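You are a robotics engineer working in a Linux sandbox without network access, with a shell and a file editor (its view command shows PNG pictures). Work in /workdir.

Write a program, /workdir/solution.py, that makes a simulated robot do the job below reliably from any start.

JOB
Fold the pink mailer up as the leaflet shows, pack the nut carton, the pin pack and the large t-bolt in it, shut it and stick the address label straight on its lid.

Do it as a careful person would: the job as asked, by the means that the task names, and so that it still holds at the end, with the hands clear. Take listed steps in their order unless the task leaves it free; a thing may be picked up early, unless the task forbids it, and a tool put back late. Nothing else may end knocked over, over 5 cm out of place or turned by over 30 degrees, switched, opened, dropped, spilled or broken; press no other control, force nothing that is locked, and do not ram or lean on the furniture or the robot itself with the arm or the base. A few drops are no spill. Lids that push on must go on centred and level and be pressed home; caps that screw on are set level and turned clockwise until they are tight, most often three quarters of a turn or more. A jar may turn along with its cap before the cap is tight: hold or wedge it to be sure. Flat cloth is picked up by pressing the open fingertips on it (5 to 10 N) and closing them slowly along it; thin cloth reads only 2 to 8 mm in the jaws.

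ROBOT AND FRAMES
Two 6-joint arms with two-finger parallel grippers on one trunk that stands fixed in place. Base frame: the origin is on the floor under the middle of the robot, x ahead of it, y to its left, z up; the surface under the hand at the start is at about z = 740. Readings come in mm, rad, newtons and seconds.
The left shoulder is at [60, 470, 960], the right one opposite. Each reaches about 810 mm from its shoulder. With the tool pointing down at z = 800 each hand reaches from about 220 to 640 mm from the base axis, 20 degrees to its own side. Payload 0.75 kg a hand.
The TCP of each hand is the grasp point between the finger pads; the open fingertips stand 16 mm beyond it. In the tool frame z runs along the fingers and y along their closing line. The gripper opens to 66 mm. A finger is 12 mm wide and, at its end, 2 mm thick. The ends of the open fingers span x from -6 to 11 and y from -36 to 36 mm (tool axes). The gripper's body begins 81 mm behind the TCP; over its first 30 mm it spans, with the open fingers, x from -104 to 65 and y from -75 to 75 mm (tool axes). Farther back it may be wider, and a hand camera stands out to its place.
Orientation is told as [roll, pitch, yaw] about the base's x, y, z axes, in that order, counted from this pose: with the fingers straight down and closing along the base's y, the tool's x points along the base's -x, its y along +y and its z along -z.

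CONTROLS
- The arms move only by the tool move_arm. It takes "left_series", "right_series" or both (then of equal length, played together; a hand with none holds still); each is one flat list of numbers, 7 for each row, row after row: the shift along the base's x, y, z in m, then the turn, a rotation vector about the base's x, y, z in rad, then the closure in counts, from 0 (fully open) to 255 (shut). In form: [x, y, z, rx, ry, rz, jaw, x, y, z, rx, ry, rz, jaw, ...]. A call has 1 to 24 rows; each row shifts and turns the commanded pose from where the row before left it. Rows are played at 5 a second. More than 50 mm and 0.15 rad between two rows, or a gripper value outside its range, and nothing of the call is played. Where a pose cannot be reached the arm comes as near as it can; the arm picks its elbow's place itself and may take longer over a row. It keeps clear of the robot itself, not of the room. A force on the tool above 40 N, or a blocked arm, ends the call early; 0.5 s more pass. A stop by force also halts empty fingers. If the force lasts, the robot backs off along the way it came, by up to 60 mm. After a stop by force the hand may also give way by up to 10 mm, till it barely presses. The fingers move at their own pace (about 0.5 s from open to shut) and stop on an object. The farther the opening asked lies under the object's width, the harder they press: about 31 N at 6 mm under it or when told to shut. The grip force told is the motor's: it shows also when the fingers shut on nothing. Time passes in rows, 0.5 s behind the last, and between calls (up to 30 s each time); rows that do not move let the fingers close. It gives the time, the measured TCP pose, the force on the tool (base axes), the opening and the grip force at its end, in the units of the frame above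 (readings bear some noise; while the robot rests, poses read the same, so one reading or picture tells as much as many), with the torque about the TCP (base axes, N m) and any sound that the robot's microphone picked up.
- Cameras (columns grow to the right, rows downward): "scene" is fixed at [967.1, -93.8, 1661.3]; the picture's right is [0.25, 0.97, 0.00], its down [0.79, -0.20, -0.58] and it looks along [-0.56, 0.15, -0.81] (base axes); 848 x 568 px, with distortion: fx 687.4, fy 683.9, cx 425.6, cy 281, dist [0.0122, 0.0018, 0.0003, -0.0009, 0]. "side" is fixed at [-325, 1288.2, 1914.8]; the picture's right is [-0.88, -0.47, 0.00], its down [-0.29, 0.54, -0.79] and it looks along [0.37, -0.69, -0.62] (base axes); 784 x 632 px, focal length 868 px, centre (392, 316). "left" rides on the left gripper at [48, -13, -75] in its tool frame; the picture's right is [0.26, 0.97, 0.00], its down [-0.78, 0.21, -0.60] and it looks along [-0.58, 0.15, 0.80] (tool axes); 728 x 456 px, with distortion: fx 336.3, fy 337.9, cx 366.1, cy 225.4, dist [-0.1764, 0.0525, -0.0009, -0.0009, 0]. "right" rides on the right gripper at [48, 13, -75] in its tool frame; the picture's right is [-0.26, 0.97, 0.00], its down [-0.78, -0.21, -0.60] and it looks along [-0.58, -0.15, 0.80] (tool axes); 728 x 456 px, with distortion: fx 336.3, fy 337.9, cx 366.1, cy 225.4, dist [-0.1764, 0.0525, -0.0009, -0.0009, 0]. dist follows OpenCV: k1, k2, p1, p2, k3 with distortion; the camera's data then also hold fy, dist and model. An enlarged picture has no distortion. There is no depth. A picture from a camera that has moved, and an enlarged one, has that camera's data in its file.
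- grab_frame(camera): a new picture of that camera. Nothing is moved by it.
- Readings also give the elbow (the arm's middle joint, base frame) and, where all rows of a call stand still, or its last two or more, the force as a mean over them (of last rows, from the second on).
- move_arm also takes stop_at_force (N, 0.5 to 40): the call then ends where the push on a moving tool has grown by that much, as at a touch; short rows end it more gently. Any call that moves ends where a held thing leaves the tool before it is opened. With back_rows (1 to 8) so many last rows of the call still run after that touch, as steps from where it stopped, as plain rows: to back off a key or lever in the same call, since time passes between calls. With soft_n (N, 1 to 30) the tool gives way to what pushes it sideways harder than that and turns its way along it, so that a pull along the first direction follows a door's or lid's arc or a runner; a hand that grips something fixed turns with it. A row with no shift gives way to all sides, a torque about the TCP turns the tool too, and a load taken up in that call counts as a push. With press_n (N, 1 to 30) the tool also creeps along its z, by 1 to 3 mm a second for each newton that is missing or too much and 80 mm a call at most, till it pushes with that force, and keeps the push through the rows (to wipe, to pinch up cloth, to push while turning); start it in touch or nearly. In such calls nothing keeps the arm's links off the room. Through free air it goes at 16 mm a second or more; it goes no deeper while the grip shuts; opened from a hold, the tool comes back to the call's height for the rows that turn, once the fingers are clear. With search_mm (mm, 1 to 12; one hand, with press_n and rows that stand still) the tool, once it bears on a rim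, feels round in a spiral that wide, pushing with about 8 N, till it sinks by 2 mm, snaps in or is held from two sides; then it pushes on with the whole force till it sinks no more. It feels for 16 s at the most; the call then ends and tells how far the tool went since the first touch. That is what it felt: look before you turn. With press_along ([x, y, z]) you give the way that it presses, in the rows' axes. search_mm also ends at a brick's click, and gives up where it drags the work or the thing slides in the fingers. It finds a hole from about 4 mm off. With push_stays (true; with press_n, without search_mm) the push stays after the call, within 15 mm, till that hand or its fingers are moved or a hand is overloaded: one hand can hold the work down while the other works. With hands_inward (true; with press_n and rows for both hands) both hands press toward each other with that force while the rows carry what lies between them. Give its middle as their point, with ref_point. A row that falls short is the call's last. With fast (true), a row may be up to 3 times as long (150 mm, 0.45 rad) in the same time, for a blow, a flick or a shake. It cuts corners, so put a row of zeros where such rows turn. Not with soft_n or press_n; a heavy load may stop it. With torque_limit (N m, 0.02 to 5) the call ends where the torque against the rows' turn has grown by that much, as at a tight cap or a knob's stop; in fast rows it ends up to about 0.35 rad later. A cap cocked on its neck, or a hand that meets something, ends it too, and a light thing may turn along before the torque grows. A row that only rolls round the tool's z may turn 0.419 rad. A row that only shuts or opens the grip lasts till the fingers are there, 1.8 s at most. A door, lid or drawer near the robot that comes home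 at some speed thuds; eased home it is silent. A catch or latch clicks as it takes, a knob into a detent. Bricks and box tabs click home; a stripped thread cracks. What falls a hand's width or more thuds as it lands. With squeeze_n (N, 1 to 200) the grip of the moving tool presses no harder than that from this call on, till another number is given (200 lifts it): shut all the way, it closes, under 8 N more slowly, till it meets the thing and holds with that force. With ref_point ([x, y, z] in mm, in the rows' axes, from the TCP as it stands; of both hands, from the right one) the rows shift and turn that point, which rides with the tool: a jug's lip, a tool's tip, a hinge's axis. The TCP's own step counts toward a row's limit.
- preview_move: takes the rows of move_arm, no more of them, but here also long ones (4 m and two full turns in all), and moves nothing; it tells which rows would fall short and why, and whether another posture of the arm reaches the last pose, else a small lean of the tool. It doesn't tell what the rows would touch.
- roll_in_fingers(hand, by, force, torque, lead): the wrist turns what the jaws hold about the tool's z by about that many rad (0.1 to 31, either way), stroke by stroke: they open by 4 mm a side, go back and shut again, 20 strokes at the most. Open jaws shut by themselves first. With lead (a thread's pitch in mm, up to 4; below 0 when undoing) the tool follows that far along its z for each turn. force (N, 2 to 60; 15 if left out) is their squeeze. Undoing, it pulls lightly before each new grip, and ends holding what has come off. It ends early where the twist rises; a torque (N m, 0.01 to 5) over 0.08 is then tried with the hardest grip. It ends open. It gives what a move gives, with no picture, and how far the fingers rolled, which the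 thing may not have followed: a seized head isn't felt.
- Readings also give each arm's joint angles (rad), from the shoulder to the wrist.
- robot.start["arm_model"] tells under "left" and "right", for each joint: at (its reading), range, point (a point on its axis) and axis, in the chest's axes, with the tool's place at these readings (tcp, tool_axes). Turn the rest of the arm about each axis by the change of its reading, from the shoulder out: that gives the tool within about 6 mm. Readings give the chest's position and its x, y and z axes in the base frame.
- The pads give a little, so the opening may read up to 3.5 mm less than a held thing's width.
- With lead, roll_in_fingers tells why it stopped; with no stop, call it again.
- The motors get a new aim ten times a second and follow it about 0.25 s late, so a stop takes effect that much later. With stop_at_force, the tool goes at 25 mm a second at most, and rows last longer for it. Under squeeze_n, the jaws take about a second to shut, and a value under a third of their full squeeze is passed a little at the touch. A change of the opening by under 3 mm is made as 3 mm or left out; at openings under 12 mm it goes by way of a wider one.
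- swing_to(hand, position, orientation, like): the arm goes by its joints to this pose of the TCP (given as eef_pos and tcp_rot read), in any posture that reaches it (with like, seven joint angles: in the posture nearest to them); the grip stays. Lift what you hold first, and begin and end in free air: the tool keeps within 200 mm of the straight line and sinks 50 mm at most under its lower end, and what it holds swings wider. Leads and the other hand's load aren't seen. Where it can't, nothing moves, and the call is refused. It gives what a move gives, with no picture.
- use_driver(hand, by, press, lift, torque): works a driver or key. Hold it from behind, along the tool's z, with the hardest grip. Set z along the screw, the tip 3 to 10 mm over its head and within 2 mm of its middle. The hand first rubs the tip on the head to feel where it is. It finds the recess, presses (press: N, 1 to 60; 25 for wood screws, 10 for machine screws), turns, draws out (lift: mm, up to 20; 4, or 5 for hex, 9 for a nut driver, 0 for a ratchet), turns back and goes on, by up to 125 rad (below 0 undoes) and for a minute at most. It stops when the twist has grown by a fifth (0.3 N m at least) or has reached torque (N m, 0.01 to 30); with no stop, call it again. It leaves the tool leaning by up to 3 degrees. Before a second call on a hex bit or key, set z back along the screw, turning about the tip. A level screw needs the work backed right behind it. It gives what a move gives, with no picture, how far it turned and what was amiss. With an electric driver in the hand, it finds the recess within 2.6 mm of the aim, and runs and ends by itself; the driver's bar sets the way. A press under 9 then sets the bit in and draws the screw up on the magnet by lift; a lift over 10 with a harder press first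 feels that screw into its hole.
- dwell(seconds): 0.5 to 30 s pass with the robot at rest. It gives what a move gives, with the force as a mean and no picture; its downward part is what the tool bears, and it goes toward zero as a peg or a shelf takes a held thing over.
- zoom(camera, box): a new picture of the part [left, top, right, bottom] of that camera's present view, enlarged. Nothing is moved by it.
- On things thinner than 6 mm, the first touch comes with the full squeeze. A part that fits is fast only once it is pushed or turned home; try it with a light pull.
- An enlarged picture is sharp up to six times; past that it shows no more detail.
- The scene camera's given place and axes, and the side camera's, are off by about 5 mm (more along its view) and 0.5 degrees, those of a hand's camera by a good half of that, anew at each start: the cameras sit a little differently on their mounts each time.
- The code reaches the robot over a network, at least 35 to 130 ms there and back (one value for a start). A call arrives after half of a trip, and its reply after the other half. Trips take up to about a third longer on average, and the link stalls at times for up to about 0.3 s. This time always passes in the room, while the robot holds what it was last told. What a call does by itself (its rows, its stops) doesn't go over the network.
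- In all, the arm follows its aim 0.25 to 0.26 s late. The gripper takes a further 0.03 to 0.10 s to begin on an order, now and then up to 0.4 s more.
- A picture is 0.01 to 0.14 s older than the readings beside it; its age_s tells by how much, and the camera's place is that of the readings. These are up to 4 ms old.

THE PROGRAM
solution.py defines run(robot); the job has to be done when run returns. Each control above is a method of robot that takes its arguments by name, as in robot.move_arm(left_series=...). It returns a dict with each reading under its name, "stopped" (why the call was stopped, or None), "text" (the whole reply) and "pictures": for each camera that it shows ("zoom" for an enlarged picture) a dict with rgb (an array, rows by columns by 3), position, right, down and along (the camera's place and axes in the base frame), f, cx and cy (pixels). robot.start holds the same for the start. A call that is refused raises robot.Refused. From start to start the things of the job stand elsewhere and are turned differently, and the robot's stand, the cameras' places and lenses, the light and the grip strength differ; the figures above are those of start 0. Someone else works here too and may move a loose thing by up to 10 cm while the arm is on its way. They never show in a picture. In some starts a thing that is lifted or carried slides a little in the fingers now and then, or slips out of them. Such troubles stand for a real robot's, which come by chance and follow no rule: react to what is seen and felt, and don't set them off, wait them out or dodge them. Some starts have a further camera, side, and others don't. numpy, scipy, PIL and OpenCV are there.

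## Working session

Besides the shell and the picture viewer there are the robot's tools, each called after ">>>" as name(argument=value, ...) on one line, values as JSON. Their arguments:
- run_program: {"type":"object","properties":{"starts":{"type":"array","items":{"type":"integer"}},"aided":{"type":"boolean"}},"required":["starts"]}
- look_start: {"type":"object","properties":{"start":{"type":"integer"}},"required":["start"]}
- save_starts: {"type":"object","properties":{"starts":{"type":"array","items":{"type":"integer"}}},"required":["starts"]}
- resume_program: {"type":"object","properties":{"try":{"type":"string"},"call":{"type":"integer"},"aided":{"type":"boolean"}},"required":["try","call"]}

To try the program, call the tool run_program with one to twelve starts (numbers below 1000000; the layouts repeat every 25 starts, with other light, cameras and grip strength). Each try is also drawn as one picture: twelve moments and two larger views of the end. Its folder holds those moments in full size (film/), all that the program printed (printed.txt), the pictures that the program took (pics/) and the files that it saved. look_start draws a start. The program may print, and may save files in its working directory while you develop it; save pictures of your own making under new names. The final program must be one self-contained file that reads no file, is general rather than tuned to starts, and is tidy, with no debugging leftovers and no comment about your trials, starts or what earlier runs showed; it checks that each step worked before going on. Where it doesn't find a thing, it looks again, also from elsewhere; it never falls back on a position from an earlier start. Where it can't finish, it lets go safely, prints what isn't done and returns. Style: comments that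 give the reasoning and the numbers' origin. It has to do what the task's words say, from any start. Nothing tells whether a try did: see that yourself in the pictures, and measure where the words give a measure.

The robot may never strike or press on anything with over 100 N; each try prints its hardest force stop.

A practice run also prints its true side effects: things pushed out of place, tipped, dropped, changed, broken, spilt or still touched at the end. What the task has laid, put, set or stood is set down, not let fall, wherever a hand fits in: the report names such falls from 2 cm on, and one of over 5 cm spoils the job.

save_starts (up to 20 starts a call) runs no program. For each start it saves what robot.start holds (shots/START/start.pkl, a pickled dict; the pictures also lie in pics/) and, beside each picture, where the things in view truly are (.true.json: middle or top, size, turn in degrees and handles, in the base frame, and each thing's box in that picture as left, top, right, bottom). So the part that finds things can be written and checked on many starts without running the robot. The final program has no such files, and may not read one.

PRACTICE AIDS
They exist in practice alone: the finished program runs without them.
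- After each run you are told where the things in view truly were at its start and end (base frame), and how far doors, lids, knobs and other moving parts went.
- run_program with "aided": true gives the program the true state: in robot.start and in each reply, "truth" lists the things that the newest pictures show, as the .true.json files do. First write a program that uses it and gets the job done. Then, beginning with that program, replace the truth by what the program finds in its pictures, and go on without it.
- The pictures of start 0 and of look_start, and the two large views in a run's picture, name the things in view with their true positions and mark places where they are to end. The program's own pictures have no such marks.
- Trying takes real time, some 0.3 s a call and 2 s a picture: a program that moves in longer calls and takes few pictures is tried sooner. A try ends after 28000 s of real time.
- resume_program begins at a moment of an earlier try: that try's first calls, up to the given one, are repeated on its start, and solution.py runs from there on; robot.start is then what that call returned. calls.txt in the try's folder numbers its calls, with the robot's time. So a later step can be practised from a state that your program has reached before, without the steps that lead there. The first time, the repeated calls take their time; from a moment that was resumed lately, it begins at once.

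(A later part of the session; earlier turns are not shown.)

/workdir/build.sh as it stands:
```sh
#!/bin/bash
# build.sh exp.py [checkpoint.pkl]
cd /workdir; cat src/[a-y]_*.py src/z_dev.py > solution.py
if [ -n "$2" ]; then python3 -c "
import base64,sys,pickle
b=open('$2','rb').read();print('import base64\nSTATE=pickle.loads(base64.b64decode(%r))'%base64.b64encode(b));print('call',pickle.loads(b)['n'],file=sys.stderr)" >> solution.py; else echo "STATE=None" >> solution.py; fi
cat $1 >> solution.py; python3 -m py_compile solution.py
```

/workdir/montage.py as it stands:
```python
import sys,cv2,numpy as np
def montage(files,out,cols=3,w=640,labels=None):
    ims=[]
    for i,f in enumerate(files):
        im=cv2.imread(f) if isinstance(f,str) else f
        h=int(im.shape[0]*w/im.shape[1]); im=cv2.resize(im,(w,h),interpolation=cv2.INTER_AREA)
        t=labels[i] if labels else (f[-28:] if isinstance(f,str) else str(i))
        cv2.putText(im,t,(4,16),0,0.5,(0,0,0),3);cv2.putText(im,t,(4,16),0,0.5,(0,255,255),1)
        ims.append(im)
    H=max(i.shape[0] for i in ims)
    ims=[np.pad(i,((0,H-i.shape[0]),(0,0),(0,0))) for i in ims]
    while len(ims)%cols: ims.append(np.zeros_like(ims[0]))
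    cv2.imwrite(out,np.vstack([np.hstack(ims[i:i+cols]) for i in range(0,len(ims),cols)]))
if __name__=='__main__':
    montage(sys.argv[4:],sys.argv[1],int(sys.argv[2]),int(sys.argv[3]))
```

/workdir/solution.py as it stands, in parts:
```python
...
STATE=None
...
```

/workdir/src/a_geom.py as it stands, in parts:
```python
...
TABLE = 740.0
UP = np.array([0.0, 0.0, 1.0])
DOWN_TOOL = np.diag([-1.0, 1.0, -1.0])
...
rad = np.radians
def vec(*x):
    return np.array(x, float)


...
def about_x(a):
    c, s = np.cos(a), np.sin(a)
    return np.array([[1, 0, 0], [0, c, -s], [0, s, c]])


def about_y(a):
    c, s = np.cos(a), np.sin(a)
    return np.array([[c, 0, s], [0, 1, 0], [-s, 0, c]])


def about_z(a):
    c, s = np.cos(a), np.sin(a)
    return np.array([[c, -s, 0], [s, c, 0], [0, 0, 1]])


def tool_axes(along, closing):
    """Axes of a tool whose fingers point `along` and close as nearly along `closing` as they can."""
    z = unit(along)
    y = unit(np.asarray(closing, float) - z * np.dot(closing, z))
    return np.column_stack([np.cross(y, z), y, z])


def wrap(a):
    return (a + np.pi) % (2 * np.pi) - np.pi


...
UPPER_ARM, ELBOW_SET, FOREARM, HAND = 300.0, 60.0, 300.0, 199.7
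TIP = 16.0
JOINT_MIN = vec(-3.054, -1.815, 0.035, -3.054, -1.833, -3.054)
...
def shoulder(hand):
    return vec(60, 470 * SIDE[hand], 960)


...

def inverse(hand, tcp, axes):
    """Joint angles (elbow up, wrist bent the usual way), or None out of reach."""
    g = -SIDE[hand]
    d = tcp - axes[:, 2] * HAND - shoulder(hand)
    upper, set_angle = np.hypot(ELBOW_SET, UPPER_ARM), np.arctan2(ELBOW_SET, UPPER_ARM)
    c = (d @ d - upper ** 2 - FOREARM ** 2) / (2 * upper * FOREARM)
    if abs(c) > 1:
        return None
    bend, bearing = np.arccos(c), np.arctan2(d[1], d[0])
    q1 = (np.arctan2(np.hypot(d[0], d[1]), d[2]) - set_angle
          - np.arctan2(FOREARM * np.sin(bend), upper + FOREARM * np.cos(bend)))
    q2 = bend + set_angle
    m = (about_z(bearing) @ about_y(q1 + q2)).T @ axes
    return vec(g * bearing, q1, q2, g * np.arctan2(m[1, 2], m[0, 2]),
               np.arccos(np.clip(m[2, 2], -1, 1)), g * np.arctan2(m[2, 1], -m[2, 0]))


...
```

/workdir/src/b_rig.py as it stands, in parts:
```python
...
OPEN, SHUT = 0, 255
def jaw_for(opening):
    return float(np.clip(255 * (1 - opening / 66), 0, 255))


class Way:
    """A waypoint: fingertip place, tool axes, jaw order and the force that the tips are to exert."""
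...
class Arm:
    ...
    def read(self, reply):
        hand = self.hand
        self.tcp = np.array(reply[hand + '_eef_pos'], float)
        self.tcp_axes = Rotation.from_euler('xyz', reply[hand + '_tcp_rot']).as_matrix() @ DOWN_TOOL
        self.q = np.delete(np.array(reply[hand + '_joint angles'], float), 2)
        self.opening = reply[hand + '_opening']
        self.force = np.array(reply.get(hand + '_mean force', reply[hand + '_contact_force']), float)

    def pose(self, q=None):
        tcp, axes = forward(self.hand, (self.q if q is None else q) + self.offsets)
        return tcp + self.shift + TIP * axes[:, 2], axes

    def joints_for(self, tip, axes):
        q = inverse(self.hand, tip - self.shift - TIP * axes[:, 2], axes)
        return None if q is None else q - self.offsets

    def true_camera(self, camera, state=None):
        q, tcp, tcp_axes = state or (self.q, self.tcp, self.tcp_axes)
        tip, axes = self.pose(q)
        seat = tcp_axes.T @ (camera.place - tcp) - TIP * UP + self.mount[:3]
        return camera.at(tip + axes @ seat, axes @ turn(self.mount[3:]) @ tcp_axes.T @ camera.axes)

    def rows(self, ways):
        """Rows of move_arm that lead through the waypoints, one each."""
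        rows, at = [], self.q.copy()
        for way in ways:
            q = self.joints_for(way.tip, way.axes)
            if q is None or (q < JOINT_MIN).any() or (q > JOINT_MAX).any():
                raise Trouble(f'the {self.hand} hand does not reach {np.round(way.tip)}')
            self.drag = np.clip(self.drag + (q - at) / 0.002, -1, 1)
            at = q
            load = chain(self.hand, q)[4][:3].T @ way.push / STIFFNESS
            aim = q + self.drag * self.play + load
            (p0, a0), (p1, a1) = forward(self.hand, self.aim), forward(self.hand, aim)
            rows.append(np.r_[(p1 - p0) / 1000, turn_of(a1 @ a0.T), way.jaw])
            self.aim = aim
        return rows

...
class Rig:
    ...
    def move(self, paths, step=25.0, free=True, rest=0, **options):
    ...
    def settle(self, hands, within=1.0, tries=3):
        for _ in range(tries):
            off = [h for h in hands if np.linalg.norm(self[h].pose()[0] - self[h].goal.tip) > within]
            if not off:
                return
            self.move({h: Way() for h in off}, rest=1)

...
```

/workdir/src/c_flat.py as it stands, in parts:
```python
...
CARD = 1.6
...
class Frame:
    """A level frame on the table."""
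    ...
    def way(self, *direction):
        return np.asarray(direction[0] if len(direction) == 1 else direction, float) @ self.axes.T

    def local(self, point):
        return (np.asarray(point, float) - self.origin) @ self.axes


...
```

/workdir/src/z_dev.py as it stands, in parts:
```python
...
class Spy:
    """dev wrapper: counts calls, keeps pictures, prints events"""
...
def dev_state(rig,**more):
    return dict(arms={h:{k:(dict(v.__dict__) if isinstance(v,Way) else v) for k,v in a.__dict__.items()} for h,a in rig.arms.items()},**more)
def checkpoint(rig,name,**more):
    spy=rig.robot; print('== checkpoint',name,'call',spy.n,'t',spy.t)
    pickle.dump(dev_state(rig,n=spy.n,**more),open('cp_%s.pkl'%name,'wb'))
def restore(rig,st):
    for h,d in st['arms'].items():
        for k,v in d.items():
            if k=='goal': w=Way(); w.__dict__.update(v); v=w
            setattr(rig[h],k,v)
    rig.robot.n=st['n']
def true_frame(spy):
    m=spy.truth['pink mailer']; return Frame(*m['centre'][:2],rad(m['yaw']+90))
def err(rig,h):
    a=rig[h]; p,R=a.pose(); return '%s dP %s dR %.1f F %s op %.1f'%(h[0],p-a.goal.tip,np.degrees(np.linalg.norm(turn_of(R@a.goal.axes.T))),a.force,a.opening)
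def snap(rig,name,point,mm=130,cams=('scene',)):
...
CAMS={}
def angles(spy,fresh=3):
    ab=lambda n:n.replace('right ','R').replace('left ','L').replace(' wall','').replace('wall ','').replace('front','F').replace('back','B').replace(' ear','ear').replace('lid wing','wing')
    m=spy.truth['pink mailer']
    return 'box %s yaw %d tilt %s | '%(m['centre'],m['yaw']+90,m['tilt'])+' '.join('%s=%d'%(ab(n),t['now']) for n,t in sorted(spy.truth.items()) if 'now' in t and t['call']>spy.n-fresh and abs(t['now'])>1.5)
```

```bash
cd /workdir; d=$(ls -d runs/* | tail -1); head -52 $d/printed.txt
```

```text
l dP [-1.6  1.  -4.5] dR 0.6 F [-5.   6.  -1.4] op 66.0 [0.9 0.2 1.6 0.  1.3 0.6]
l dP [-0.5  3.6 -2.4] dR 0.7 F [ 1.3 -1.9  3.1] op 66.0 [ 1.1  0.1  2.1 -0.6  0.6  1.4]
l dP [ 0.3  3.  -3.2] dR 1.9 F [-4.8  7.   0.2] op 66.0 [ 0.9  0.4  1.7  0.5  0.8 -0.4]
   ! call 7 left hand out of reach, approached as far as the arm can: row 8 (row 8: the arm would meet the other arm; short by 14.0 mm and 0.105 rad)
l dP [-16.2  -8.4   0.1] dR 7.5 F [-5.9  8.8 -0.3] op 66.0 [ 0.9  0.6  1.3 -0.3  1.2 -0.5]
l dP [-8.3 -4.5  6.2] dR 2.5 F [ 4.9 -4.2 -0.3] op 66.0 [ 0.6  0.1  2.2  0.4  0.3 -0.5]
l dP [-0.4 -1.8 -0.4] dR 1.1 F [-6.5  7.2 -1.5] op 66.0 [0.8 0.4 1.3 0.2 1.5 0.2]
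r dP [-1.6 -0.7  4.1] dR 0.9 F [4.6 6.8 1.4] op 66.0 [ 0.9  0.2  1.6 -0.   1.3  0.6]
r dP [-2.  -2.4 -1.1] dR 0.9 F [1.  0.5 3.7] op 66.0 [ 1.2  0.1  2.  -0.6  0.6  1.4]
r dP [-0.  -1.4 -2.2] dR 1.6 F [-5.9 -5.1 -0.6] op 66.0 [ 0.9  0.4  1.7  0.5  0.8 -0.4]
r dP [-1.  -0.1 -1.6] dR 1.5 F [-3.8 -4.9  0.7] op 66.0 [ 0.9  0.6  1.4 -0.3  1.2 -0.5]
r dP [-0.2  0.3  6.4] dR 0.3 F [ 4.9  4.9 -1.1] op 66.0 [ 0.7  0.1  2.2  0.4  0.3 -0.6]
r dP [ 1.4  1.  -1.7] dR 0.8 F [-5.8 -8.  -2.8] op 66.0 [0.8 0.4 1.4 0.2 1.5 0.2]
[3.3 2.3 1.7 3.3 2.3 3.  1.5 1.5 1.9 3.4 3.3 2.7] [358.7   2.5 740. ] -3.089574444441722
[-0.5 -0.4  0.4  1.7  0.6 -3. ] [ 0.1  0.5 -0.5] [ 1.4 -0.7 -4.5] [-0.2  0.1  0. ]
[-0.6 -0.3  0.1  2.2  0.8 -2.2] [ 0.3 -0.6 -1.7] [ 0.2 -0.3  4.4] [-0.  -0.2 -0. ]
== checkpoint cal call 26 t 31.0
l dP [-2.3  5.2 -6.4] dR 0.3 F [-3.9  6.2  1.5] op 0.0
l dP [ 0.1 -0.3 -0.8] dR 0.2 F [0.2 0.8 0.2] op 0.0
10 l dP [-0.2  1.4 -3.1] dR 0.4 F [ 2.  -1.5  2.8] op 0.0
5 l dP [-0.4  0.   0.7] dR 0.2 F [-4.3  6.5  6.6] op 0.0
3 l dP [ 0.7 -1.1  3.2] dR 0.1 F [-4.3  8.8  7.4] op 0.0
1.6 l dP [ 0.9 -2.2  4.8] dR 0.6 F [ 1.9 -0.2 11. ] op 0.0
[0, 0, -3] l dP [ 0.4 -1.3  3.8] dR 0.5 F [ 0.2 -0.2 12.3] op 0.0 [-1. 27. 12. -1.  5. -3.]
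[0, 0, -6] l dP [ 1.1 -2.   5. ] dR 0.4 F [-0.7  1.6 12.2] op 0.0 [-1. 33.  9. -2. 10.  0.]
[0, 0, -10] l dP [ 0.7 -1.4  4.4] dR 0.3 F [ 2.5 -4.1 17. ] op 0.0 [-1. 41. 26. -2. 13.  4.]
[0, 0, -15] l dP [ 0.8 -1.3  4.4] dR 0.3 F [ 4.  -5.6 20. ] op 0.0 [-1. 51. 32.  1. 24.  1.]
[0, 0, -20] l dP [ 0.8 -1.3  4.4] dR 0.3 F [ 4.4 -6.8 22.1] op 0.0 [-1. 61. 39.  2. 35. -4.]
[0, 0, -15] l dP [ 0.3 -1.4  4.4] dR 0.4 F [ 4.9 -7.1 19.5] op 0.0 [-1. 51. 32. -5. 23. -3.]
[0, 0, -10] l dP [ 0.7 -1.4  4.4] dR 0.3 F [ 3.8 -5.7 16.1] op 0.0 [-1. 41. 26. -2. 13.  0.]
[ 0.6 -0.8 -0. ] l dP [ 0.3 -1.6  4.4] dR 0.4 F [ 4.5 -6.7 19.5] op 0.0 [-1. 51. 30. -7. 19.  6.]
[ 1.1 -1.7 -0. ] l dP [ 0.5 -1.5  4.4] dR 0.4 F [ 3.5 -5.7 19.3] op 0.0 [ -4.  50.  29.   8.  14. -11.]
[ 0. -0. -0.] l dP [ 0.2 -1.7  4.4] dR 0.6 F [ 4.7 -7.4 21.1] op 0.0 [ -3.  51.  32. -11.  24.   4.]
[-0.6  0.8  0. ] l dP [ 0.5 -1.5  4.4] dR 0.6 F [ 4.6 -7.  19.5] op 0.0 [ -1.  52.  34. -10.  29.   6.]
[-1.1  1.7  0. ] l dP [ 0.5 -1.5  4.4] dR 0.5 F [ 5.8 -8.7 19.5] op 0.0 [  1.  53.  35. -10.  34.   8.]
[ 0. -0. -0.] l dP [ 0.7 -1.4  4.4] dR 0.5 F [ 4.8 -6.4 20.6] op 0.0 [ 2. 51. 32. -1. 24. -1.]
[ 0.8  0.6 -0. ] l dP [ 0.4 -1.5  4.4] dR 0.4 F [ 1.9 -6.7 20.7] op 0.0 [-11.  51.  32. -13.  24.  -2.]
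[ 1.7  1.1 -0. ] l dP [ 0.2 -0.7  3.8] dR 0.4 F [  2.8 -10.2  19.9] op 0.0 [-23.  51.  30. -23.  24.  14.]
[ 0.  0. -0.] l dP [ 0.2 -0.7  3.8] dR 0.2 F [ 4.9 -5.9 21.4] op 0.0 [ 3. 51. 28. -1. 24.  5.]
[-0.8 -0.6  0. ] l dP [ 0.4 -1.3  4.4] dR 0.5 F [ 3.9 -1.4 19.7] op 0.0 [17. 51. 27. -3. 23.  8.]
[-1.7 -1.1  0. ] l dP [ 0.3 -1.4  4.4] dR 0.7 F [ 8.6 -4.3 20.5] op 0.0 [30. 51. 32.  3. 23.  5.]
[ 0.  0. -0.] l dP [ 0.1 -0.6  3.8] dR 0.5 F [ 4.9 -6.8 19.9] op 0.0 [ 5. 51. 30. -8. 23.  5.]
l dP [-1.3  1.9 -3.4] dR 0.9 F [ 1.4  1.2 -4.3] op 0.0
r dP [-3.5 -3.7 -6.7] dR 0.8 F [-4.  -5.9  2.9] op 0.0
r dP [2.1 0.8 0.8] dR 0.5 F [ 0.6  3.2 -3.8] op 0.0
10 r dP [-0.2 -1.   0. ] dR 0.4 F [-0.3 -0.8  2.9] op 0.0
5 r dP [ 0.1 -0.6  0.5] dR 0.4 F [-4.5 -8.   3.5] op 0.0
3 r dP [0.9 1.4 2.3] dR 0.4 F [-4.9 -6.5  7.1] op 0.0
1.6 r dP [1.8 2.5 3.3] dR 0.8 F [ 1.1 -0.2  5.5] op 0.0
[0, 0, -3] r dP [1.6 2.6 3.2] dR 0.8 F [4.2 6.7 8.4] op 0.0 [ 2. 23. 16.  6. 19. -5.]
[0, 0, -6] r dP [1.7 2.1 4. ] dR 0.7 F [ 3.9  6.4 10.5] op 0.0 [ 3. 31. 20. -3. 22. -1.]
[0, 0, -10] r dP [0.4 1.5 3.2] dR 0.5 F [ 5.5  8.4 13. ] op 0.0 [ 3. 39. 23. -2. 29.  5.]
```

```bash
cd /workdir; cp runs/008_start0/cp_cal.pkl cp0_cal.pkl; cat >> src/z_dev.py <<'E'
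def leaning(hand,tip,lean,swing=0.,roll=0.):
    d=tip-shoulder(hand)
    return about_z(np.arctan2(d[1],d[0]))@about_x(swing)@about_y(-lean)@DOWN_TOOL@about_z(roll)
def begin(robot):
    robot=Spy(robot); rig=Rig(robot); restore(rig,STATE); CAMS.update(STATE['cams'])
    return robot,rig,Frame(*STATE['B'])
E
cat > e6.py <<'E'
def run(robot):
    robot,rig,B=begin(robot); h='right'; a=rig[h]
    tip=B(-40,-60,0)
    for roll,jaw in((0,SHUT),(-1.571,SHUT),(1.571,SHUT)):
      for lean in(-.3,0,.25,.5,.7,.85) if roll<1 else (.85,.5):
        R=leaning(h,tip,lean,0,roll)
        if roll==0 and lean>.8: continue
        rig.move({h:Way(tip+25*UP,R,jaw)}); rig.move({h:Way(tip+12*UP)})
        rig.move({h:Way(tip+0*UP)},step=5,free=False,rest=2)
        p,R=a.pose(); print(roll,lean,'up in tool',(R.T@UP*100).round(),'height over card %.1f'%(p[2]-TABLE-CARD),a.force)
        rig.move({h:Way(tip+25*UP)})
E
./build.sh e6.py cp0_cal.pkl
```

```text
call 26
```

>>> resume_program(try="008_start0", call=26, aided=true)

```text
start 0: the program crashed; ended at 51 s after 16 calls; force stops 0; side effects: none; picture: runs/009_start0/film.png
truly, at the start (base frame, mm): pink mailer middle [361.0, 2.0, 741.0], turned -93.0 degrees; nut carton middle [427.0, 401.0, 760.0], turned 60.0 degrees; pink mailer inside top [365.0, 2.0, 742.0], turned -93.0 degrees; pin pack middle [395.0, 338.0, 761.0], turned 60.0 degrees; large t-bolt middle [462.0, 461.0, 760.0], turned 60.0 degrees; address label middle [299.0, -318.0, 815.0], turned -76.0 degrees; pink mailer front wall middle [279.0, 7.0, 741.0], turned to 0.0 degrees (shut 90.0, open 0.0); pink mailer right outer wall middle [355.0, -112.0, 741.0], turned to -0.0 degrees (shut 90.0, open 0.0); pink mailer back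 wall middle [444.0, -2.0, 741.0], turned to -0.0 degrees (shut 90.0, open 0.0); pink mailer right front ear middle [275.0, -100.0, 741.0], turned to -0.0 degrees (shut 90.0, open 0.0); pink mailer right wall top middle [353.0, -144.0, 741.0], turned to 0.0 degrees (shut 90.0, open 0.0); pink mailer right back ear middle [436.0, -108.0, 741.0], turned to 0.0 degrees (shut 90.0, open 0.0); pink mailer right inner wall middle [352.0, -174.0, 741.0], turned to 0.0 degrees (shut 90.0, open 0.0); pink mailer left outer wall middle [367.0, 117.0, 741.0], turned to -0.0 degrees (shut 90.0, open 0.0); pink mailer left front ear middle [286.0, 113.0, 741.0], turned to -0.0 degrees (shut 90.0, open 0.0); pink mailer left back ear middle [447.0, 105.0, 741.0], turned to 0.0 degrees (shut 90.0, open 0.0)
truly, at the end (base frame, mm): pink mailer middle [363.0, 5.0, 741.0], turned -93.0 degrees; nut carton middle [427.0, 401.0, 760.0], turned 60.0 degrees; pink mailer inside top [367.0, 5.0, 742.0], turned -93.0 degrees; pin pack middle [395.0, 338.0, 761.0], turned 60.0 degrees; large t-bolt middle [462.0, 461.0, 760.0], turned 60.0 degrees; address label middle [299.0, -318.0, 815.0], turned -76.0 degrees; pink mailer right front ear middle [276.0, -97.0, 741.0], turned to 0.0 degrees (shut 90.0, open 0.0); pink mailer right outer wall middle [356.0, -110.0, 741.0], turned to 0.0 degrees (shut 90.0, open 0.0); pink mailer front wall middle [281.0, 10.0, 741.0], turned to 0.0 degrees (shut 90.0, open 0.0); pink mailer right wall top middle [354.0, -141.0, 741.0], turned to -0.0 degrees (shut 90.0, open 0.0); pink mailer right inner wall middle [353.0, -172.0, 741.0], turned to -0.0 degrees (shut 90.0, open 0.0); pink mailer right back ear middle [437.0, -106.0, 741.0], turned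 to 0.0 degrees (shut 90.0, open 0.0); pink mailer back wall middle [445.0, 0.0, 741.0], turned to -0.0 degrees (shut 90.0, open 0.0); pink mailer left front ear middle [288.0, 116.0, 741.0], turned to 0.0 degrees (shut 90.0, open 0.0); pink mailer left outer wall middle [369.0, 120.0, 741.0], turned to 0.0 degrees (shut 90.0, open 0.0); pink mailer right lid wing middle [522.0, -103.0, 741.0], turned to 0.0 degrees (shut 90.0, open 0.0)
truly, parts that move: pink mailer front wall turns from 90 (shut) to 0 (open) degrees: 0 at the start, 0 to 0 on the way, 0 at the end; pink mailer right outer wall turns from 90 (shut) to 0 (open) degrees: -0 at the start, -0 to -0 on the way, 0 at the end; pink mailer back wall turns from 90 (shut) to 0 (open) degrees: -0 at the start, -0 to -0 on the way, -0 at the end; pink mailer right front ear turns from 90 (shut) to 0 (open) degrees: -0 at the start, -0 to -0 on the way, 0 at the end; pink mailer right wall top turns from 90 (shut) to 0 (open) degrees: 0 at the start, 0 to 0 on the way, -0 at the end; pink mailer right back ear turns from 90 (shut) to 0 (open) degrees: 0 at the start, 0 to 0 on the way, 0 at the end; pink mailer right inner wall turns from 90 (shut) to 0 (open) degrees: 0 at the start, 0 to 0 on the way, -0 at the end; pink mailer left outer wall turns from 90 (shut) to 0 (open) degrees: -0 at the start, -0 to -0 on the way, 0 at the end
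0 -0.3 up in tool [ 29.   0. -96.] height over card 0.7 [-5.1 -8.5  8. ]
0 0 up in tool [   0.   -0. -100.] height over card 0.7 [-4.8 -8.4  6.7]
0 0.25 up in tool [-25.   0. -97.] height over card 2.3 [-4.8 -5.9 10. ]
0 0.5 up in tool [-49.   1. -87.] height over card 5.0 [-4.5 -6.6  9.1]
Traceback (most recent call last):
  File "solution.py", line 480, in run
    rig.move({h:Way(tip+25*UP,R,jaw)}); rig.move({h:Way(tip+12*UP)})
    ~~~~~~~~^^^^^^^^^^^^^^^^^^^^^^^^^^
  File "solution.py", line 276, in move
    rows = {h: self[h].rows(dense[h] + dense[h][-1:] * rest) for h in paths}
               ~~~~~~~~~~~~^^^^^^^^^^^^^^^^^^^^^^^^^^^^^^^^^
  File "solution.py", line 225, in rows
    raise Trouble(f'the {self.hand} hand does not reach {np.round(way.tip)}')
<run_path>.Trouble: the right hand does not reach [315. -55. 765.]
```

```bash
cd /workdir
python3 - <<'E'
import re
s=open('/workdir/src/a_geom.py').read()
s=s.replace('''def inverse(hand, tcp, axes):
    """Joint angles (elbow up, wrist bent the usual way), or None out of reach."""''','''def inverse(hand, tcp, axes, near=None):
    """Joint angles with the elbow up, or None out of reach. Of the wrist's two postures it takes
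    the one that goes on from the angles `near`, else the one that is bent downward."""''')
s=s.replace('''    return vec(g * bearing, q1, q2, g * np.arctan2(m[1, 2], m[0, 2]),
               np.arccos(np.clip(m[2, 2], -1, 1)), g * np.arctan2(m[2, 1], -m[2, 0]))
''','''    q = vec(g * bearing, q1, q2, g * np.arctan2(m[1, 2], m[0, 2]),
            np.arccos(np.clip(m[2, 2], -1, 1)), g * np.arctan2(m[2, 1], -m[2, 0]))
    if near is not None:
        if np.cos(q[3] - near[3]) < 0:
            q[3:] = q[3] + np.pi, -q[4], q[5] + np.pi
        q[3:] = near[3:] + wrap(q[3:] - near[3:])
    return q
''')
open('/workdir/src/a_geom.py','w').write(s)
s=open('/workdir/src/b_rig.py').read()
s=s.replace('''    def joints_for(self, tip, axes):
        q = inverse(self.hand, tip - self.shift - TIP * axes[:, 2], axes)''','''    def joints_for(self, tip, axes, near=None):
        q = inverse(self.hand, tip - self.shift - axes @ TIP, axes, near)''')
s=s.replace("tcp + self.shift + TIP * axes[:, 2], axes","tcp + self.shift + axes @ TIP, axes").replace("- TIP * UP +","- TIP +").replace("self.joints_for(way.tip, way.axes)","self.joints_for(way.tip, way.axes, at)")
open('/workdir/src/b_rig.py','w').write(s)
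s=open('/workdir/src/a_geom.py').read().replace("TIP = 16.0","TIP = vec(5.5, 0, 16.3)")
open('/workdir/src/a_geom.py','w').write(s)
s=open('/workdir/src/z_dev.py').read().replace("    rig.robot.n=st['n']","    rig.robot.n=st['n']\n    for a in rig.arms.values(): a.goal.tip=a.pose(a.aim-a.drag*a.play)[0] if st.get('v',0)==0 else a.goal.tip").replace("dev_state(rig,n=spy.n,**more)","dev_state(rig,n=spy.n,v=1,**more)")
open('/workdir/src/z_dev.py','w').write(s)
E
cat > e7.py <<'E'
def hold(rig,h,p,R,F=12):
    low=abs(R[2,0])*5.5
    rig.move({h:Way(p+30*UP,R,SHUT)}); rig.move({h:Way(p+(low+6)*UP)},step=12)
    rig.move({h:[Way(p+low*UP),Way(push=-F*UP)]},step=4,free=False,rest=1)
def run(robot):
    robot,rig,B=begin(robot)
    p=B(0,-10,CARD); hold(rig,'right',p,leaning('right',p,.45))
    h='left';a=rig[h]; lean=.5; op=40
    R=tool_axes(B.way(0,-np.sin(lean),-np.cos(lean)),B.way(0,1,0))
    at=lambda v,z,**k: Way(B(0,v,z)-R@vec(0,op/2,0),R,jaw_for(op),**k)
    rig.move({h:at(215,30)});rig.move({h:at(215,6)},step=10);rig.settle([h]);print(err(rig,h),a.q)
    def rep(n):
        snap(rig,n,B(0,160,20),70,('side',)); snap(rig,n,0,cams=('left',)); print(n,B.local(a.pose()[0]+a.pose()[1]@vec(0,op/2,0)),err(rig,h),angles(robot))
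    rig.move({h:at(215,0,push=-1.5*UP)},step=4,free=False);rep('down')
    for v,z in((205,0),(195,0),(190,2),(186,6),(180,12),(170,20)):
        rig.move({h:at(v,z,push=-1.5*UP*(z==0))},step=3,free=False);rep('v%d'%v)
E
./build.sh e7.py cp0_cal.pkl
```

```text
call 26
```

>>> resume_program(try="008_start0", call=26, aided=true)

```text
start 0: the program ran to its end; ended at 53 s after 29 calls; force stops 0; side effects: parcel is still touched; parcel left inner is still touched; picture: runs/010_start0/film.png
truly, at the start (base frame, mm): pink mailer middle [361.0, 2.0, 741.0], turned -93.0 degrees; nut carton middle [427.0, 401.0, 760.0], turned 60.0 degrees; pink mailer inside top [365.0, 2.0, 742.0], turned -93.0 degrees; pin pack middle [395.0, 338.0, 761.0], turned 60.0 degrees; large t-bolt middle [462.0, 461.0, 760.0], turned 60.0 degrees; address label middle [299.0, -318.0, 815.0], turned -76.0 degrees; pink mailer front wall middle [279.0, 7.0, 741.0], turned to 0.0 degrees (shut 90.0, open 0.0); pink mailer right outer wall middle [355.0, -112.0, 741.0], turned to -0.0 degrees (shut 90.0, open 0.0); pink mailer back wall middle [444.0, -2.0, 741.0], turned to -0.0 degrees (shut 90.0, open 0.0); pink mailer right front ear middle [275.0, -100.0, 741.0], turned to -0.0 degrees (shut 90.0, open 0.0); pink mailer right wall top middle [353.0, -144.0, 741.0], turned to 0.0 degrees (shut 90.0, open 0.0); pink mailer right back ear middle [436.0, -108.0, 741.0], turned to 0.0 degrees (shut 90.0, open 0.0); pink mailer right inner wall middle [352.0, -174.0, 741.0], turned to 0.0 degrees (shut 90.0, open 0.0); pink mailer left outer wall middle [367.0, 117.0, 741.0], turned to -0.0 degrees (shut 90.0, open 0.0); pink mailer left front ear middle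 [286.0, 113.0, 741.0], turned to -0.0 degrees (shut 90.0, open 0.0); pink mailer left back ear middle [447.0, 105.0, 741.0], turned to 0.0 degrees (shut 90.0, open 0.0)
truly, at the end (base frame, mm): pink mailer middle [362.0, -3.0, 741.0], turned -94.0 degrees; nut carton middle [427.0, 401.0, 760.0], turned 60.0 degrees; pink mailer inside top [366.0, -4.0, 742.0], turned -94.0 degrees; pin pack middle [395.0, 338.0, 761.0], turned 60.0 degrees; large t-bolt middle [462.0, 461.0, 760.0], turned 60.0 degrees; address label middle [299.0, -318.0, 815.0], turned -76.0 degrees; pink mailer left inner wall middle [374.0, 173.0, 747.0], turned to 6.6 degrees (shut 90.0, open 0.0); pink mailer left wall top middle [372.0, 143.0, 741.0], turned to 4.6 degrees (shut 90.0, open 0.0); pink mailer front wall middle [280.0, 2.0, 741.0], turned to 0.0 degrees (shut 90.0, open 0.0); pink mailer left outer wall middle [370.0, 111.0, 741.0], turned to -0.0 degrees (shut 90.0, open 0.0); pink mailer back wall middle [445.0, -9.0, 741.0], turned to 0.0 degrees (shut 90.0, open 0.0); pink mailer right outer wall middle [355.0, -118.0, 741.0], turned to 0.0 degrees (shut 90.0, open 0.0); pink mailer left back ear middle [450.0, 98.0, 741.0], turned to 0.0 degrees (shut 90.0, open 0.0); pink mailer right front ear middle [275.0, -105.0, 741.0], turned to 0.0 degrees (shut 90.0, open 0.0); pink mailer right back ear middle [436.0, -115.0, 741.0], turned to 0.0 degrees (shut 90.0, open 0.0); pink mailer left front ear middle [289.0, 109.0, 741.0], turned to 0.0 degrees (shut 90.0, open 0.0)
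truly, parts that move: pink mailer front wall turns from 90 (shut) to 0 (open) degrees: 0 at the start, 0 to 0 on the way, 0 at the end; pink mailer right outer wall turns from 90 (shut) to 0 (open) degrees: -0 at the start, -0 to -0 on the way, 0 at the end; pink mailer back wall turns from 90 (shut) to 0 (open) degrees: -0 at the start, -0 to -0 on the way, 0 at the end; pink mailer right front ear turns from 90 (shut) to 0 (open) degrees: -0 at the start, -0 to -0 on the way, 0 at the end; pink mailer right wall top turns from 90 (shut) to 0 (open) degrees: 0 at the start, 0 to 0 on the way, -0 at the end; pink mailer right back ear turns from 90 (shut) to 0 (open) degrees: 0 at the start, 0 to 0 on the way, 0 at the end; pink mailer right inner wall turns from 90 (shut) to 0 (open) degrees: 0 at the start, 0 to 0 on the way, 0 at the end; pink mailer left outer wall turns from 90 (shut) to 0 (open) degrees: -0 at the start, -0 to 0.1 on the way, -0 at the end
l dP [ 0.6 -1.6  0.2] dR 0.4 F [ 0.2 -1.2 -2.3] op 40.0 [ 0.5  0.5  2.1  0.9  0.6 -0.3]
down [  1.4 215.1   0.9] l dP [1.3 0.  0.9] dR 0.3 F [-2.6  1.6  7.5] op 39.8 box [361.0, 2.0, 741.0] yaw -3 tilt 0 | 
v205 [  1.5 214.6   0.8] l dP [2.3 9.4 0.7] dR 1.1 F [-8.3 12.5 14.1] op 40.1 box [361.0, 2.0, 741.0] yaw -3 tilt 0 | 
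v195 [  3.2 211.6   1.4] l dP [ 4.6 16.3  1.1] dR 1.7 F [-12.6  18.1  18.6] op 40.6 box [361.0, 2.0, 741.0] yaw -3 tilt 0 | 
v190 [  5.  203.3   1.1] l dP [ 6.1 12.8 -1.2] dR 1.5 F [-5.8 11.3  5.9] op 40.8 box [361.0, 2.0, 741.0] yaw -3 tilt 0 | 
v186 [  5.6 202.9   1.3] l dP [ 7.  16.4 -5. ] dR 2.0 F [ 0.3  9.7 -5.1] op 41.2 box [361.0, 2.0, 741.0] yaw -3 tilt 0 | 
v180 [  6.2 201.    5.6] l dP [ 7.9 20.3 -6.9] dR 2.3 F [-1.8 12.3 -4.7] op 41.5 box [361.0, 0.0, 741.0] yaw -3 tilt 0 | Linner=2 Ltop=1
v170 [ 10.4 195.9  13.5] l dP [12.6 25.1 -6.9] dR 2.7 F [-2.4 15.6 -1.6] op 41.9 box [362.0, -3.0, 741.0] yaw -4 tilt 0 | Linner=6 Ltop=4
```

```bash
cd /workdir; cat > last.sh <<'E'
#!/bin/bash
# last.sh [cols] [width] [glob] : montage of the snaps of the last run
cd /workdir; d=$(ls -d runs/* | tail -1); echo $d
python3 montage.py v/a.png ${1:-4} ${2:-480} $d/s_${3:-*}.jpg
E
chmod +x last.sh; ./last.sh 4 420; cat $(ls -d runs/* | tail -1)/printed.txt | head -4
```

```text
runs/010_start0
l dP [ 0.6 -1.6  0.2] dR 0.4 F [ 0.2 -1.2 -2.3] op 40.0 [ 0.5  0.5  2.1  0.9  0.6 -0.3]
down [  1.4 215.1   0.9] l dP [1.3 0.  0.9] dR 0.3 F [-2.6  1.6  7.5] op 39.8 box [361.0, 2.0, 741.0] yaw -3 tilt 0 | 
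v205 [  1.5 214.6   0.8] l dP [2.3 9.4 0.7] dR 1.1 F [-8.3 12.5 14.1] op 40.1 box [361.0, 2.0, 741.0] yaw -3 tilt 0 | 
v195 [  3.2 211.6   1.4] l dP [ 4.6 16.3  1.1] dR 1.7 F [-12.6  18.1  18.6] op 40.6 box [361.0, 2.0, 741.0] yaw -3 tilt 0 | 
```

View /workdir/v/a.png

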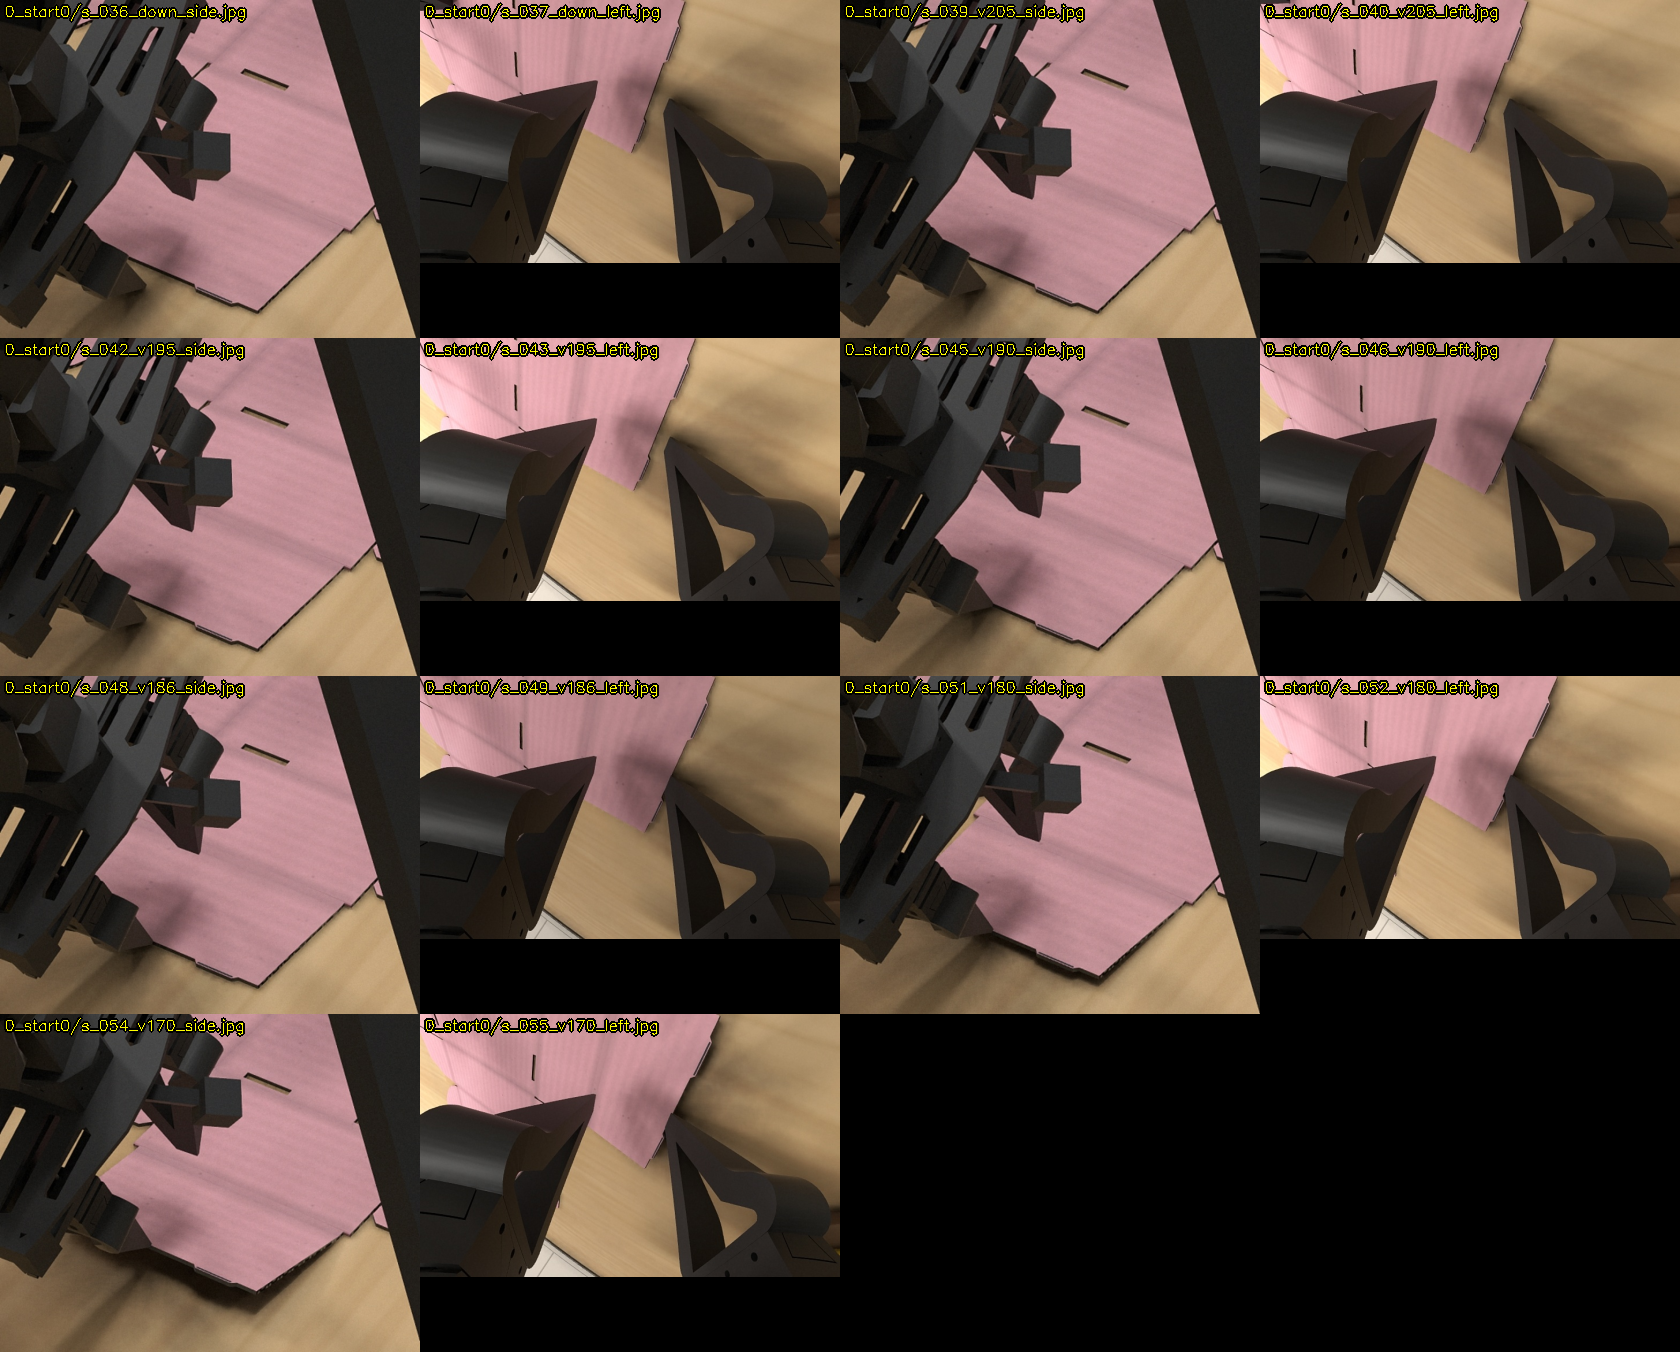

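```bash
cd /workdir
cat >> src/z_dev.py <<'E'
def hold(rig,h,p,R,F=12):
    low=abs(R[2,0])*5.5
    rig.move({h:Way(p+30*UP,R,SHUT)}); rig.move({h:Way(p+(low+6)*UP)},step=12)
    rig.move({h:[Way(p+low*UP),Way(push=-F*UP)]},step=4,free=False,rest=1)
E
cat > e8.py <<'E'
def run(robot):
    robot,rig,B=begin(robot)
    p=B(-80,-30,CARD); hold(rig,'right',p,leaning('right',p,.3))
    h='left';a=rig[h]; lean=.5; op=66
    R=tool_axes(B.way(0,-np.sin(lean),-np.cos(lean)),B.way(0,1,0))
    U=-78;V=83.7
    at=lambda v,z,**k: Way(B(U,v,z)-R@vec(0,op/2,0),R,jaw_for(op),**k)
    arc=lambda r,t:(V+r*np.cos(rad(t)),.8+r*np.sin(rad(t)))
    def rep(n):
        snap(rig,n,B(U,V,20),60,('scene',)); print(n,B.local(a.pose()[0]+a.pose()[1]@vec(0,op/2,0)),err(rig,h),angles(robot,1))
    rig.move({h:at(138,30)});rig.move({h:at(138,5)},step=10);rig.settle([h]);print(err(rig,h),a.q)
    rig.move({h:[at(136,0.5),at(127,0.5)]},step=3,free=False);rep('edge')
    rig.move({h:[at(*arc(43,t)) for t in(8,16,24,32,40)]},step=4,free=False);rep('40')
    rig.move({h:[at(150,25)]},step=8);rep('rel')
    op=0
    rig.move({h:at(150,10)})
    for t in(60,90,120,150,175):
        rig.move({h:[at(150,10),at(*arc(36,20))]+[at(*arc(36,x)) for x in np.arange(30,t+1,10)]},step=8,free=False,rest=1);rep('p%d'%t)
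        rig.move({h:[at(*arc(42,x)) for x in np.arange(t,40,-20)]+[at(150,25)]},step=12);rep('rel')
    robot.dwell(seconds=20);rep('20s')
E
./build.sh e8.py cp0_cal.pkl
```

```text
call 26
```

>>> resume_program(try="008_start0", call=26, aided=true)

```text
start 0: the program ran to its end; ended at 108 s after 37 calls; force stops 0; side effects: parcel front is still touched; picture: runs/011_start0/film.png
truly, at the start (base frame, mm): pink mailer middle [361.0, 2.0, 741.0], turned -93.0 degrees; nut carton middle [427.0, 401.0, 760.0], turned 60.0 degrees; pink mailer inside top [365.0, 2.0, 742.0], turned -93.0 degrees; pin pack middle [395.0, 338.0, 761.0], turned 60.0 degrees; large t-bolt middle [462.0, 461.0, 760.0], turned 60.0 degrees; address label middle [299.0, -318.0, 815.0], turned -76.0 degrees; pink mailer front wall middle [279.0, 7.0, 741.0], turned to 0.0 degrees (shut 90.0, open 0.0); pink mailer right outer wall middle [355.0, -112.0, 741.0], turned to -0.0 degrees (shut 90.0, open 0.0); pink mailer back wall middle [444.0, -2.0, 741.0], turned to -0.0 degrees (shut 90.0, open 0.0); pink mailer right front ear middle [275.0, -100.0, 741.0], turned to -0.0 degrees (shut 90.0, open 0.0); pink mailer right wall top middle [353.0, -144.0, 741.0], turned to 0.0 degrees (shut 90.0, open 0.0); pink mailer right back ear middle [436.0, -108.0, 741.0], turned to 0.0 degrees (shut 90.0, open 0.0); pink mailer right inner wall middle [352.0, -174.0, 741.0], turned to 0.0 degrees (shut 90.0, open 0.0); pink mailer left outer wall middle [367.0, 117.0, 741.0], turned to -0.0 degrees (shut 90.0, open 0.0); pink mailer left front ear middle [286.0, 113.0, 741.0], turned to -0.0 degrees (shut 90.0, open 0.0); pink mailer left back ear middle [447.0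, 105.0, 741.0], turned to 0.0 degrees (shut 90.0, open 0.0)
truly, at the end (base frame, mm): pink mailer middle [360.0, 4.0, 741.0], turned -93.0 degrees; nut carton middle [427.0, 401.0, 760.0], turned 60.0 degrees; pink mailer inside top [364.0, 3.0, 742.0], turned -93.0 degrees; pin pack middle [395.0, 338.0, 761.0], turned 60.0 degrees; large t-bolt middle [462.0, 461.0, 760.0], turned 60.0 degrees; address label middle [299.0, -318.0, 815.0], turned -76.0 degrees; pink mailer front wall middle [278.0, 8.0, 741.0], turned to -0.0 degrees (shut 90.0, open 0.0); pink mailer left front ear middle [285.0, 115.0, 741.0], turned to 0.0 degrees (shut 90.0, open 0.0); pink mailer right front ear middle [274.0, -99.0, 741.0], turned to 0.0 degrees (shut 90.0, open 0.0); pink mailer left wall top middle [368.0, 150.0, 741.0], turned to -0.0 degrees (shut 90.0, open 0.0); pink mailer left inner wall middle [370.0, 180.0, 741.0], turned to -0.0 degrees (shut 90.0, open 0.0); pink mailer left outer wall middle [366.0, 118.0, 741.0], turned to 0.0 degrees (shut 90.0, open 0.0); pink mailer right outer wall middle [354.0, -111.0, 741.0], turned to 0.0 degrees (shut 90.0, open 0.0); pink mailer right wall top middle [352.0, -143.0, 741.0], turned to -0.0 degrees (shut 90.0, open 0.0); pink mailer left back ear middle [447.0, 106.0, 741.0], turned to 0.0 degrees (shut 90.0, open 0.0); pink mailer back wall middle [443.0, -1.0, 741.0], turned to -0.0 degrees (shut 90.0, open 0.0)
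truly, parts that move: pink mailer front wall turns from 90 (shut) to 0 (open) degrees: 0 at the start, 0 to 0 on the way, -0 at the end; pink mailer right outer wall turns from 90 (shut) to 0 (open) degrees: -0 at the start, -0 to -0 on the way, 0 at the end; pink mailer back wall turns from 90 (shut) to 0 (open) degrees: -0 at the start, -0 to -0 on the way, -0 at the end; pink mailer right front ear turns from 90 (shut) to 0 (open) degrees: -0 at the start, -0 to -0 on the way, 0 at the end; pink mailer right wall top turns from 90 (shut) to 0 (open) degrees: 0 at the start, 0 to 0 on the way, -0 at the end; pink mailer right back ear turns from 90 (shut) to 0 (open) degrees: 0 at the start, 0 to 0 on the way, -0 at the end; pink mailer right inner wall turns from 90 (shut) to 0 (open) degrees: 0 at the start, 0 to 0 on the way, 0 at the end; pink mailer left outer wall turns from 90 (shut) to 0 (open) degrees: -0 at the start, -0 to -0 on the way, 0 at the end
l dP [-0.5  0.6 -0.4] dR 0.3 F [-3.6  3.3  0.4] op 66.0 [ 0.8  0.5  2.1  1.   0.4 -0.1]
edge [-77.3 137.9   0.9] l dP [ 2.  10.7  0.2] dR 1.3 F [-11.8  20.9  19.9] op 66.0 box [361.0, 2.0, 741.0] yaw -3 tilt 0 | 
40 [-78.  119.4  28.5] l dP [ 0.3  2.6 -0.1] dR 0.4 F [-0.5  0.6 -4.5] op 66.0 box [361.0, 2.0, 741.0] yaw -3 tilt 0 | 
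rel [-79.5 152.8  25.9] l dP [-1.3  2.9  0.9] dR 0.1 F [ 2.9 -4.4 -3.1] op 66.0 box [361.0, 2.0, 741.0] yaw -3 tilt 0 | 
p60 [-75.2 100.7  32.1] l dP [ 2.8 -1.2  0.1] dR 0.3 F [-0.7  1.6 -4.3] op 0.0 box [361.0, 2.0, 741.0] yaw -3 tilt 0 | 
rel [-77.2 148.4  26.9] l dP [ 0.7 -1.6  1.9] dR 0.4 F [ 3.1 -3.9 -3.9] op 0.0 box [361.0, 2.0, 741.0] yaw -3 tilt 0 | 
p90 [-76.3  83.7  33.5] l dP [ 1.7 -0.1 -3.3] dR 0.2 F [-2.3  4.1  0.9] op 0.0 box [361.0, 2.0, 741.0] yaw -3 tilt 0 | 
rel [-77.  149.2  25.2] l dP [ 0.9 -0.8  0.2] dR 0.1 F [ 3.  -5.  -2.9] op 0.0 box [361.0, 2.0, 741.0] yaw -3 tilt 0 | 
p120 [-74.6  66.9  27.3] l dP [ 3.5  1.1 -4.7] dR 0.4 F [-3.3  4.5  2.6] op 0.0 box [361.0, 2.0, 741.0] yaw -3 tilt 0 | 
rel [-78.  150.3  24.1] l dP [ 0.   0.3 -0.9] dR 0.1 F [ 1.9 -4.  -5. ] op 0.0 box [361.0, 2.0, 741.0] yaw -3 tilt 0 | 
p150 [-71.6  55.4  15.7] l dP [ 6.6  2.6 -3.1] dR 0.8 F [-2.4  8.4  5.1] op 0.0 box [361.0, 2.0, 741.0] yaw -3 tilt 0 | 
rel [-78.3 149.2  25.6] l dP [-0.3 -0.8  0.6] dR 0.2 F [ 4.4 -4.3 -4. ] op 0.0 box [361.0, 2.0, 741.0] yaw -3 tilt 0 | 
p175 [-74.6  49.7   2.6] l dP [ 3.5  1.3 -4.5] dR 0.4 F [-2.8  4.8  5.2] op 0.0 box [361.0, 2.0, 741.0] yaw -3 tilt 0 | 
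rel [-76.4 149.8  24.8] l dP [ 1.6 -0.3 -0.2] dR 0.3 F [ 3.7 -5.3 -3.9] op 0.0 box [360.0, 4.0, 741.0] yaw -3 tilt 0 | 
20s [-76.4 149.8  24.8] l dP [ 1.6 -0.3 -0.2] dR 0.3 F [ 3.7 -5.3 -3.9] op 0.0 box [360.0, 4.0, 741.0] yaw -3 tilt 0 |
```

```bash
cd /workdir; ./last.sh 5 340; cat $(ls -d runs/* | tail -1)/printed.txt | head -4
```

```text
runs/011_start0
l dP [-0.5  0.6 -0.4] dR 0.3 F [-3.6  3.3  0.4] op 66.0 [ 0.8  0.5  2.1  1.   0.4 -0.1]
edge [-77.3 137.9   0.9] l dP [ 2.  10.7  0.2] dR 1.3 F [-11.8  20.9  19.9] op 66.0 box [361.0, 2.0, 741.0] yaw -3 tilt 0 | 
40 [-78.  119.4  28.5] l dP [ 0.3  2.6 -0.1] dR 0.4 F [-0.5  0.6 -4.5] op 66.0 box [361.0, 2.0, 741.0] yaw -3 tilt 0 | 
rel [-79.5 152.8  25.9] l dP [-1.3  2.9  0.9] dR 0.1 F [ 2.9 -4.4 -3.1] op 66.0 box [361.0, 2.0, 741.0] yaw -3 tilt 0 | 
```

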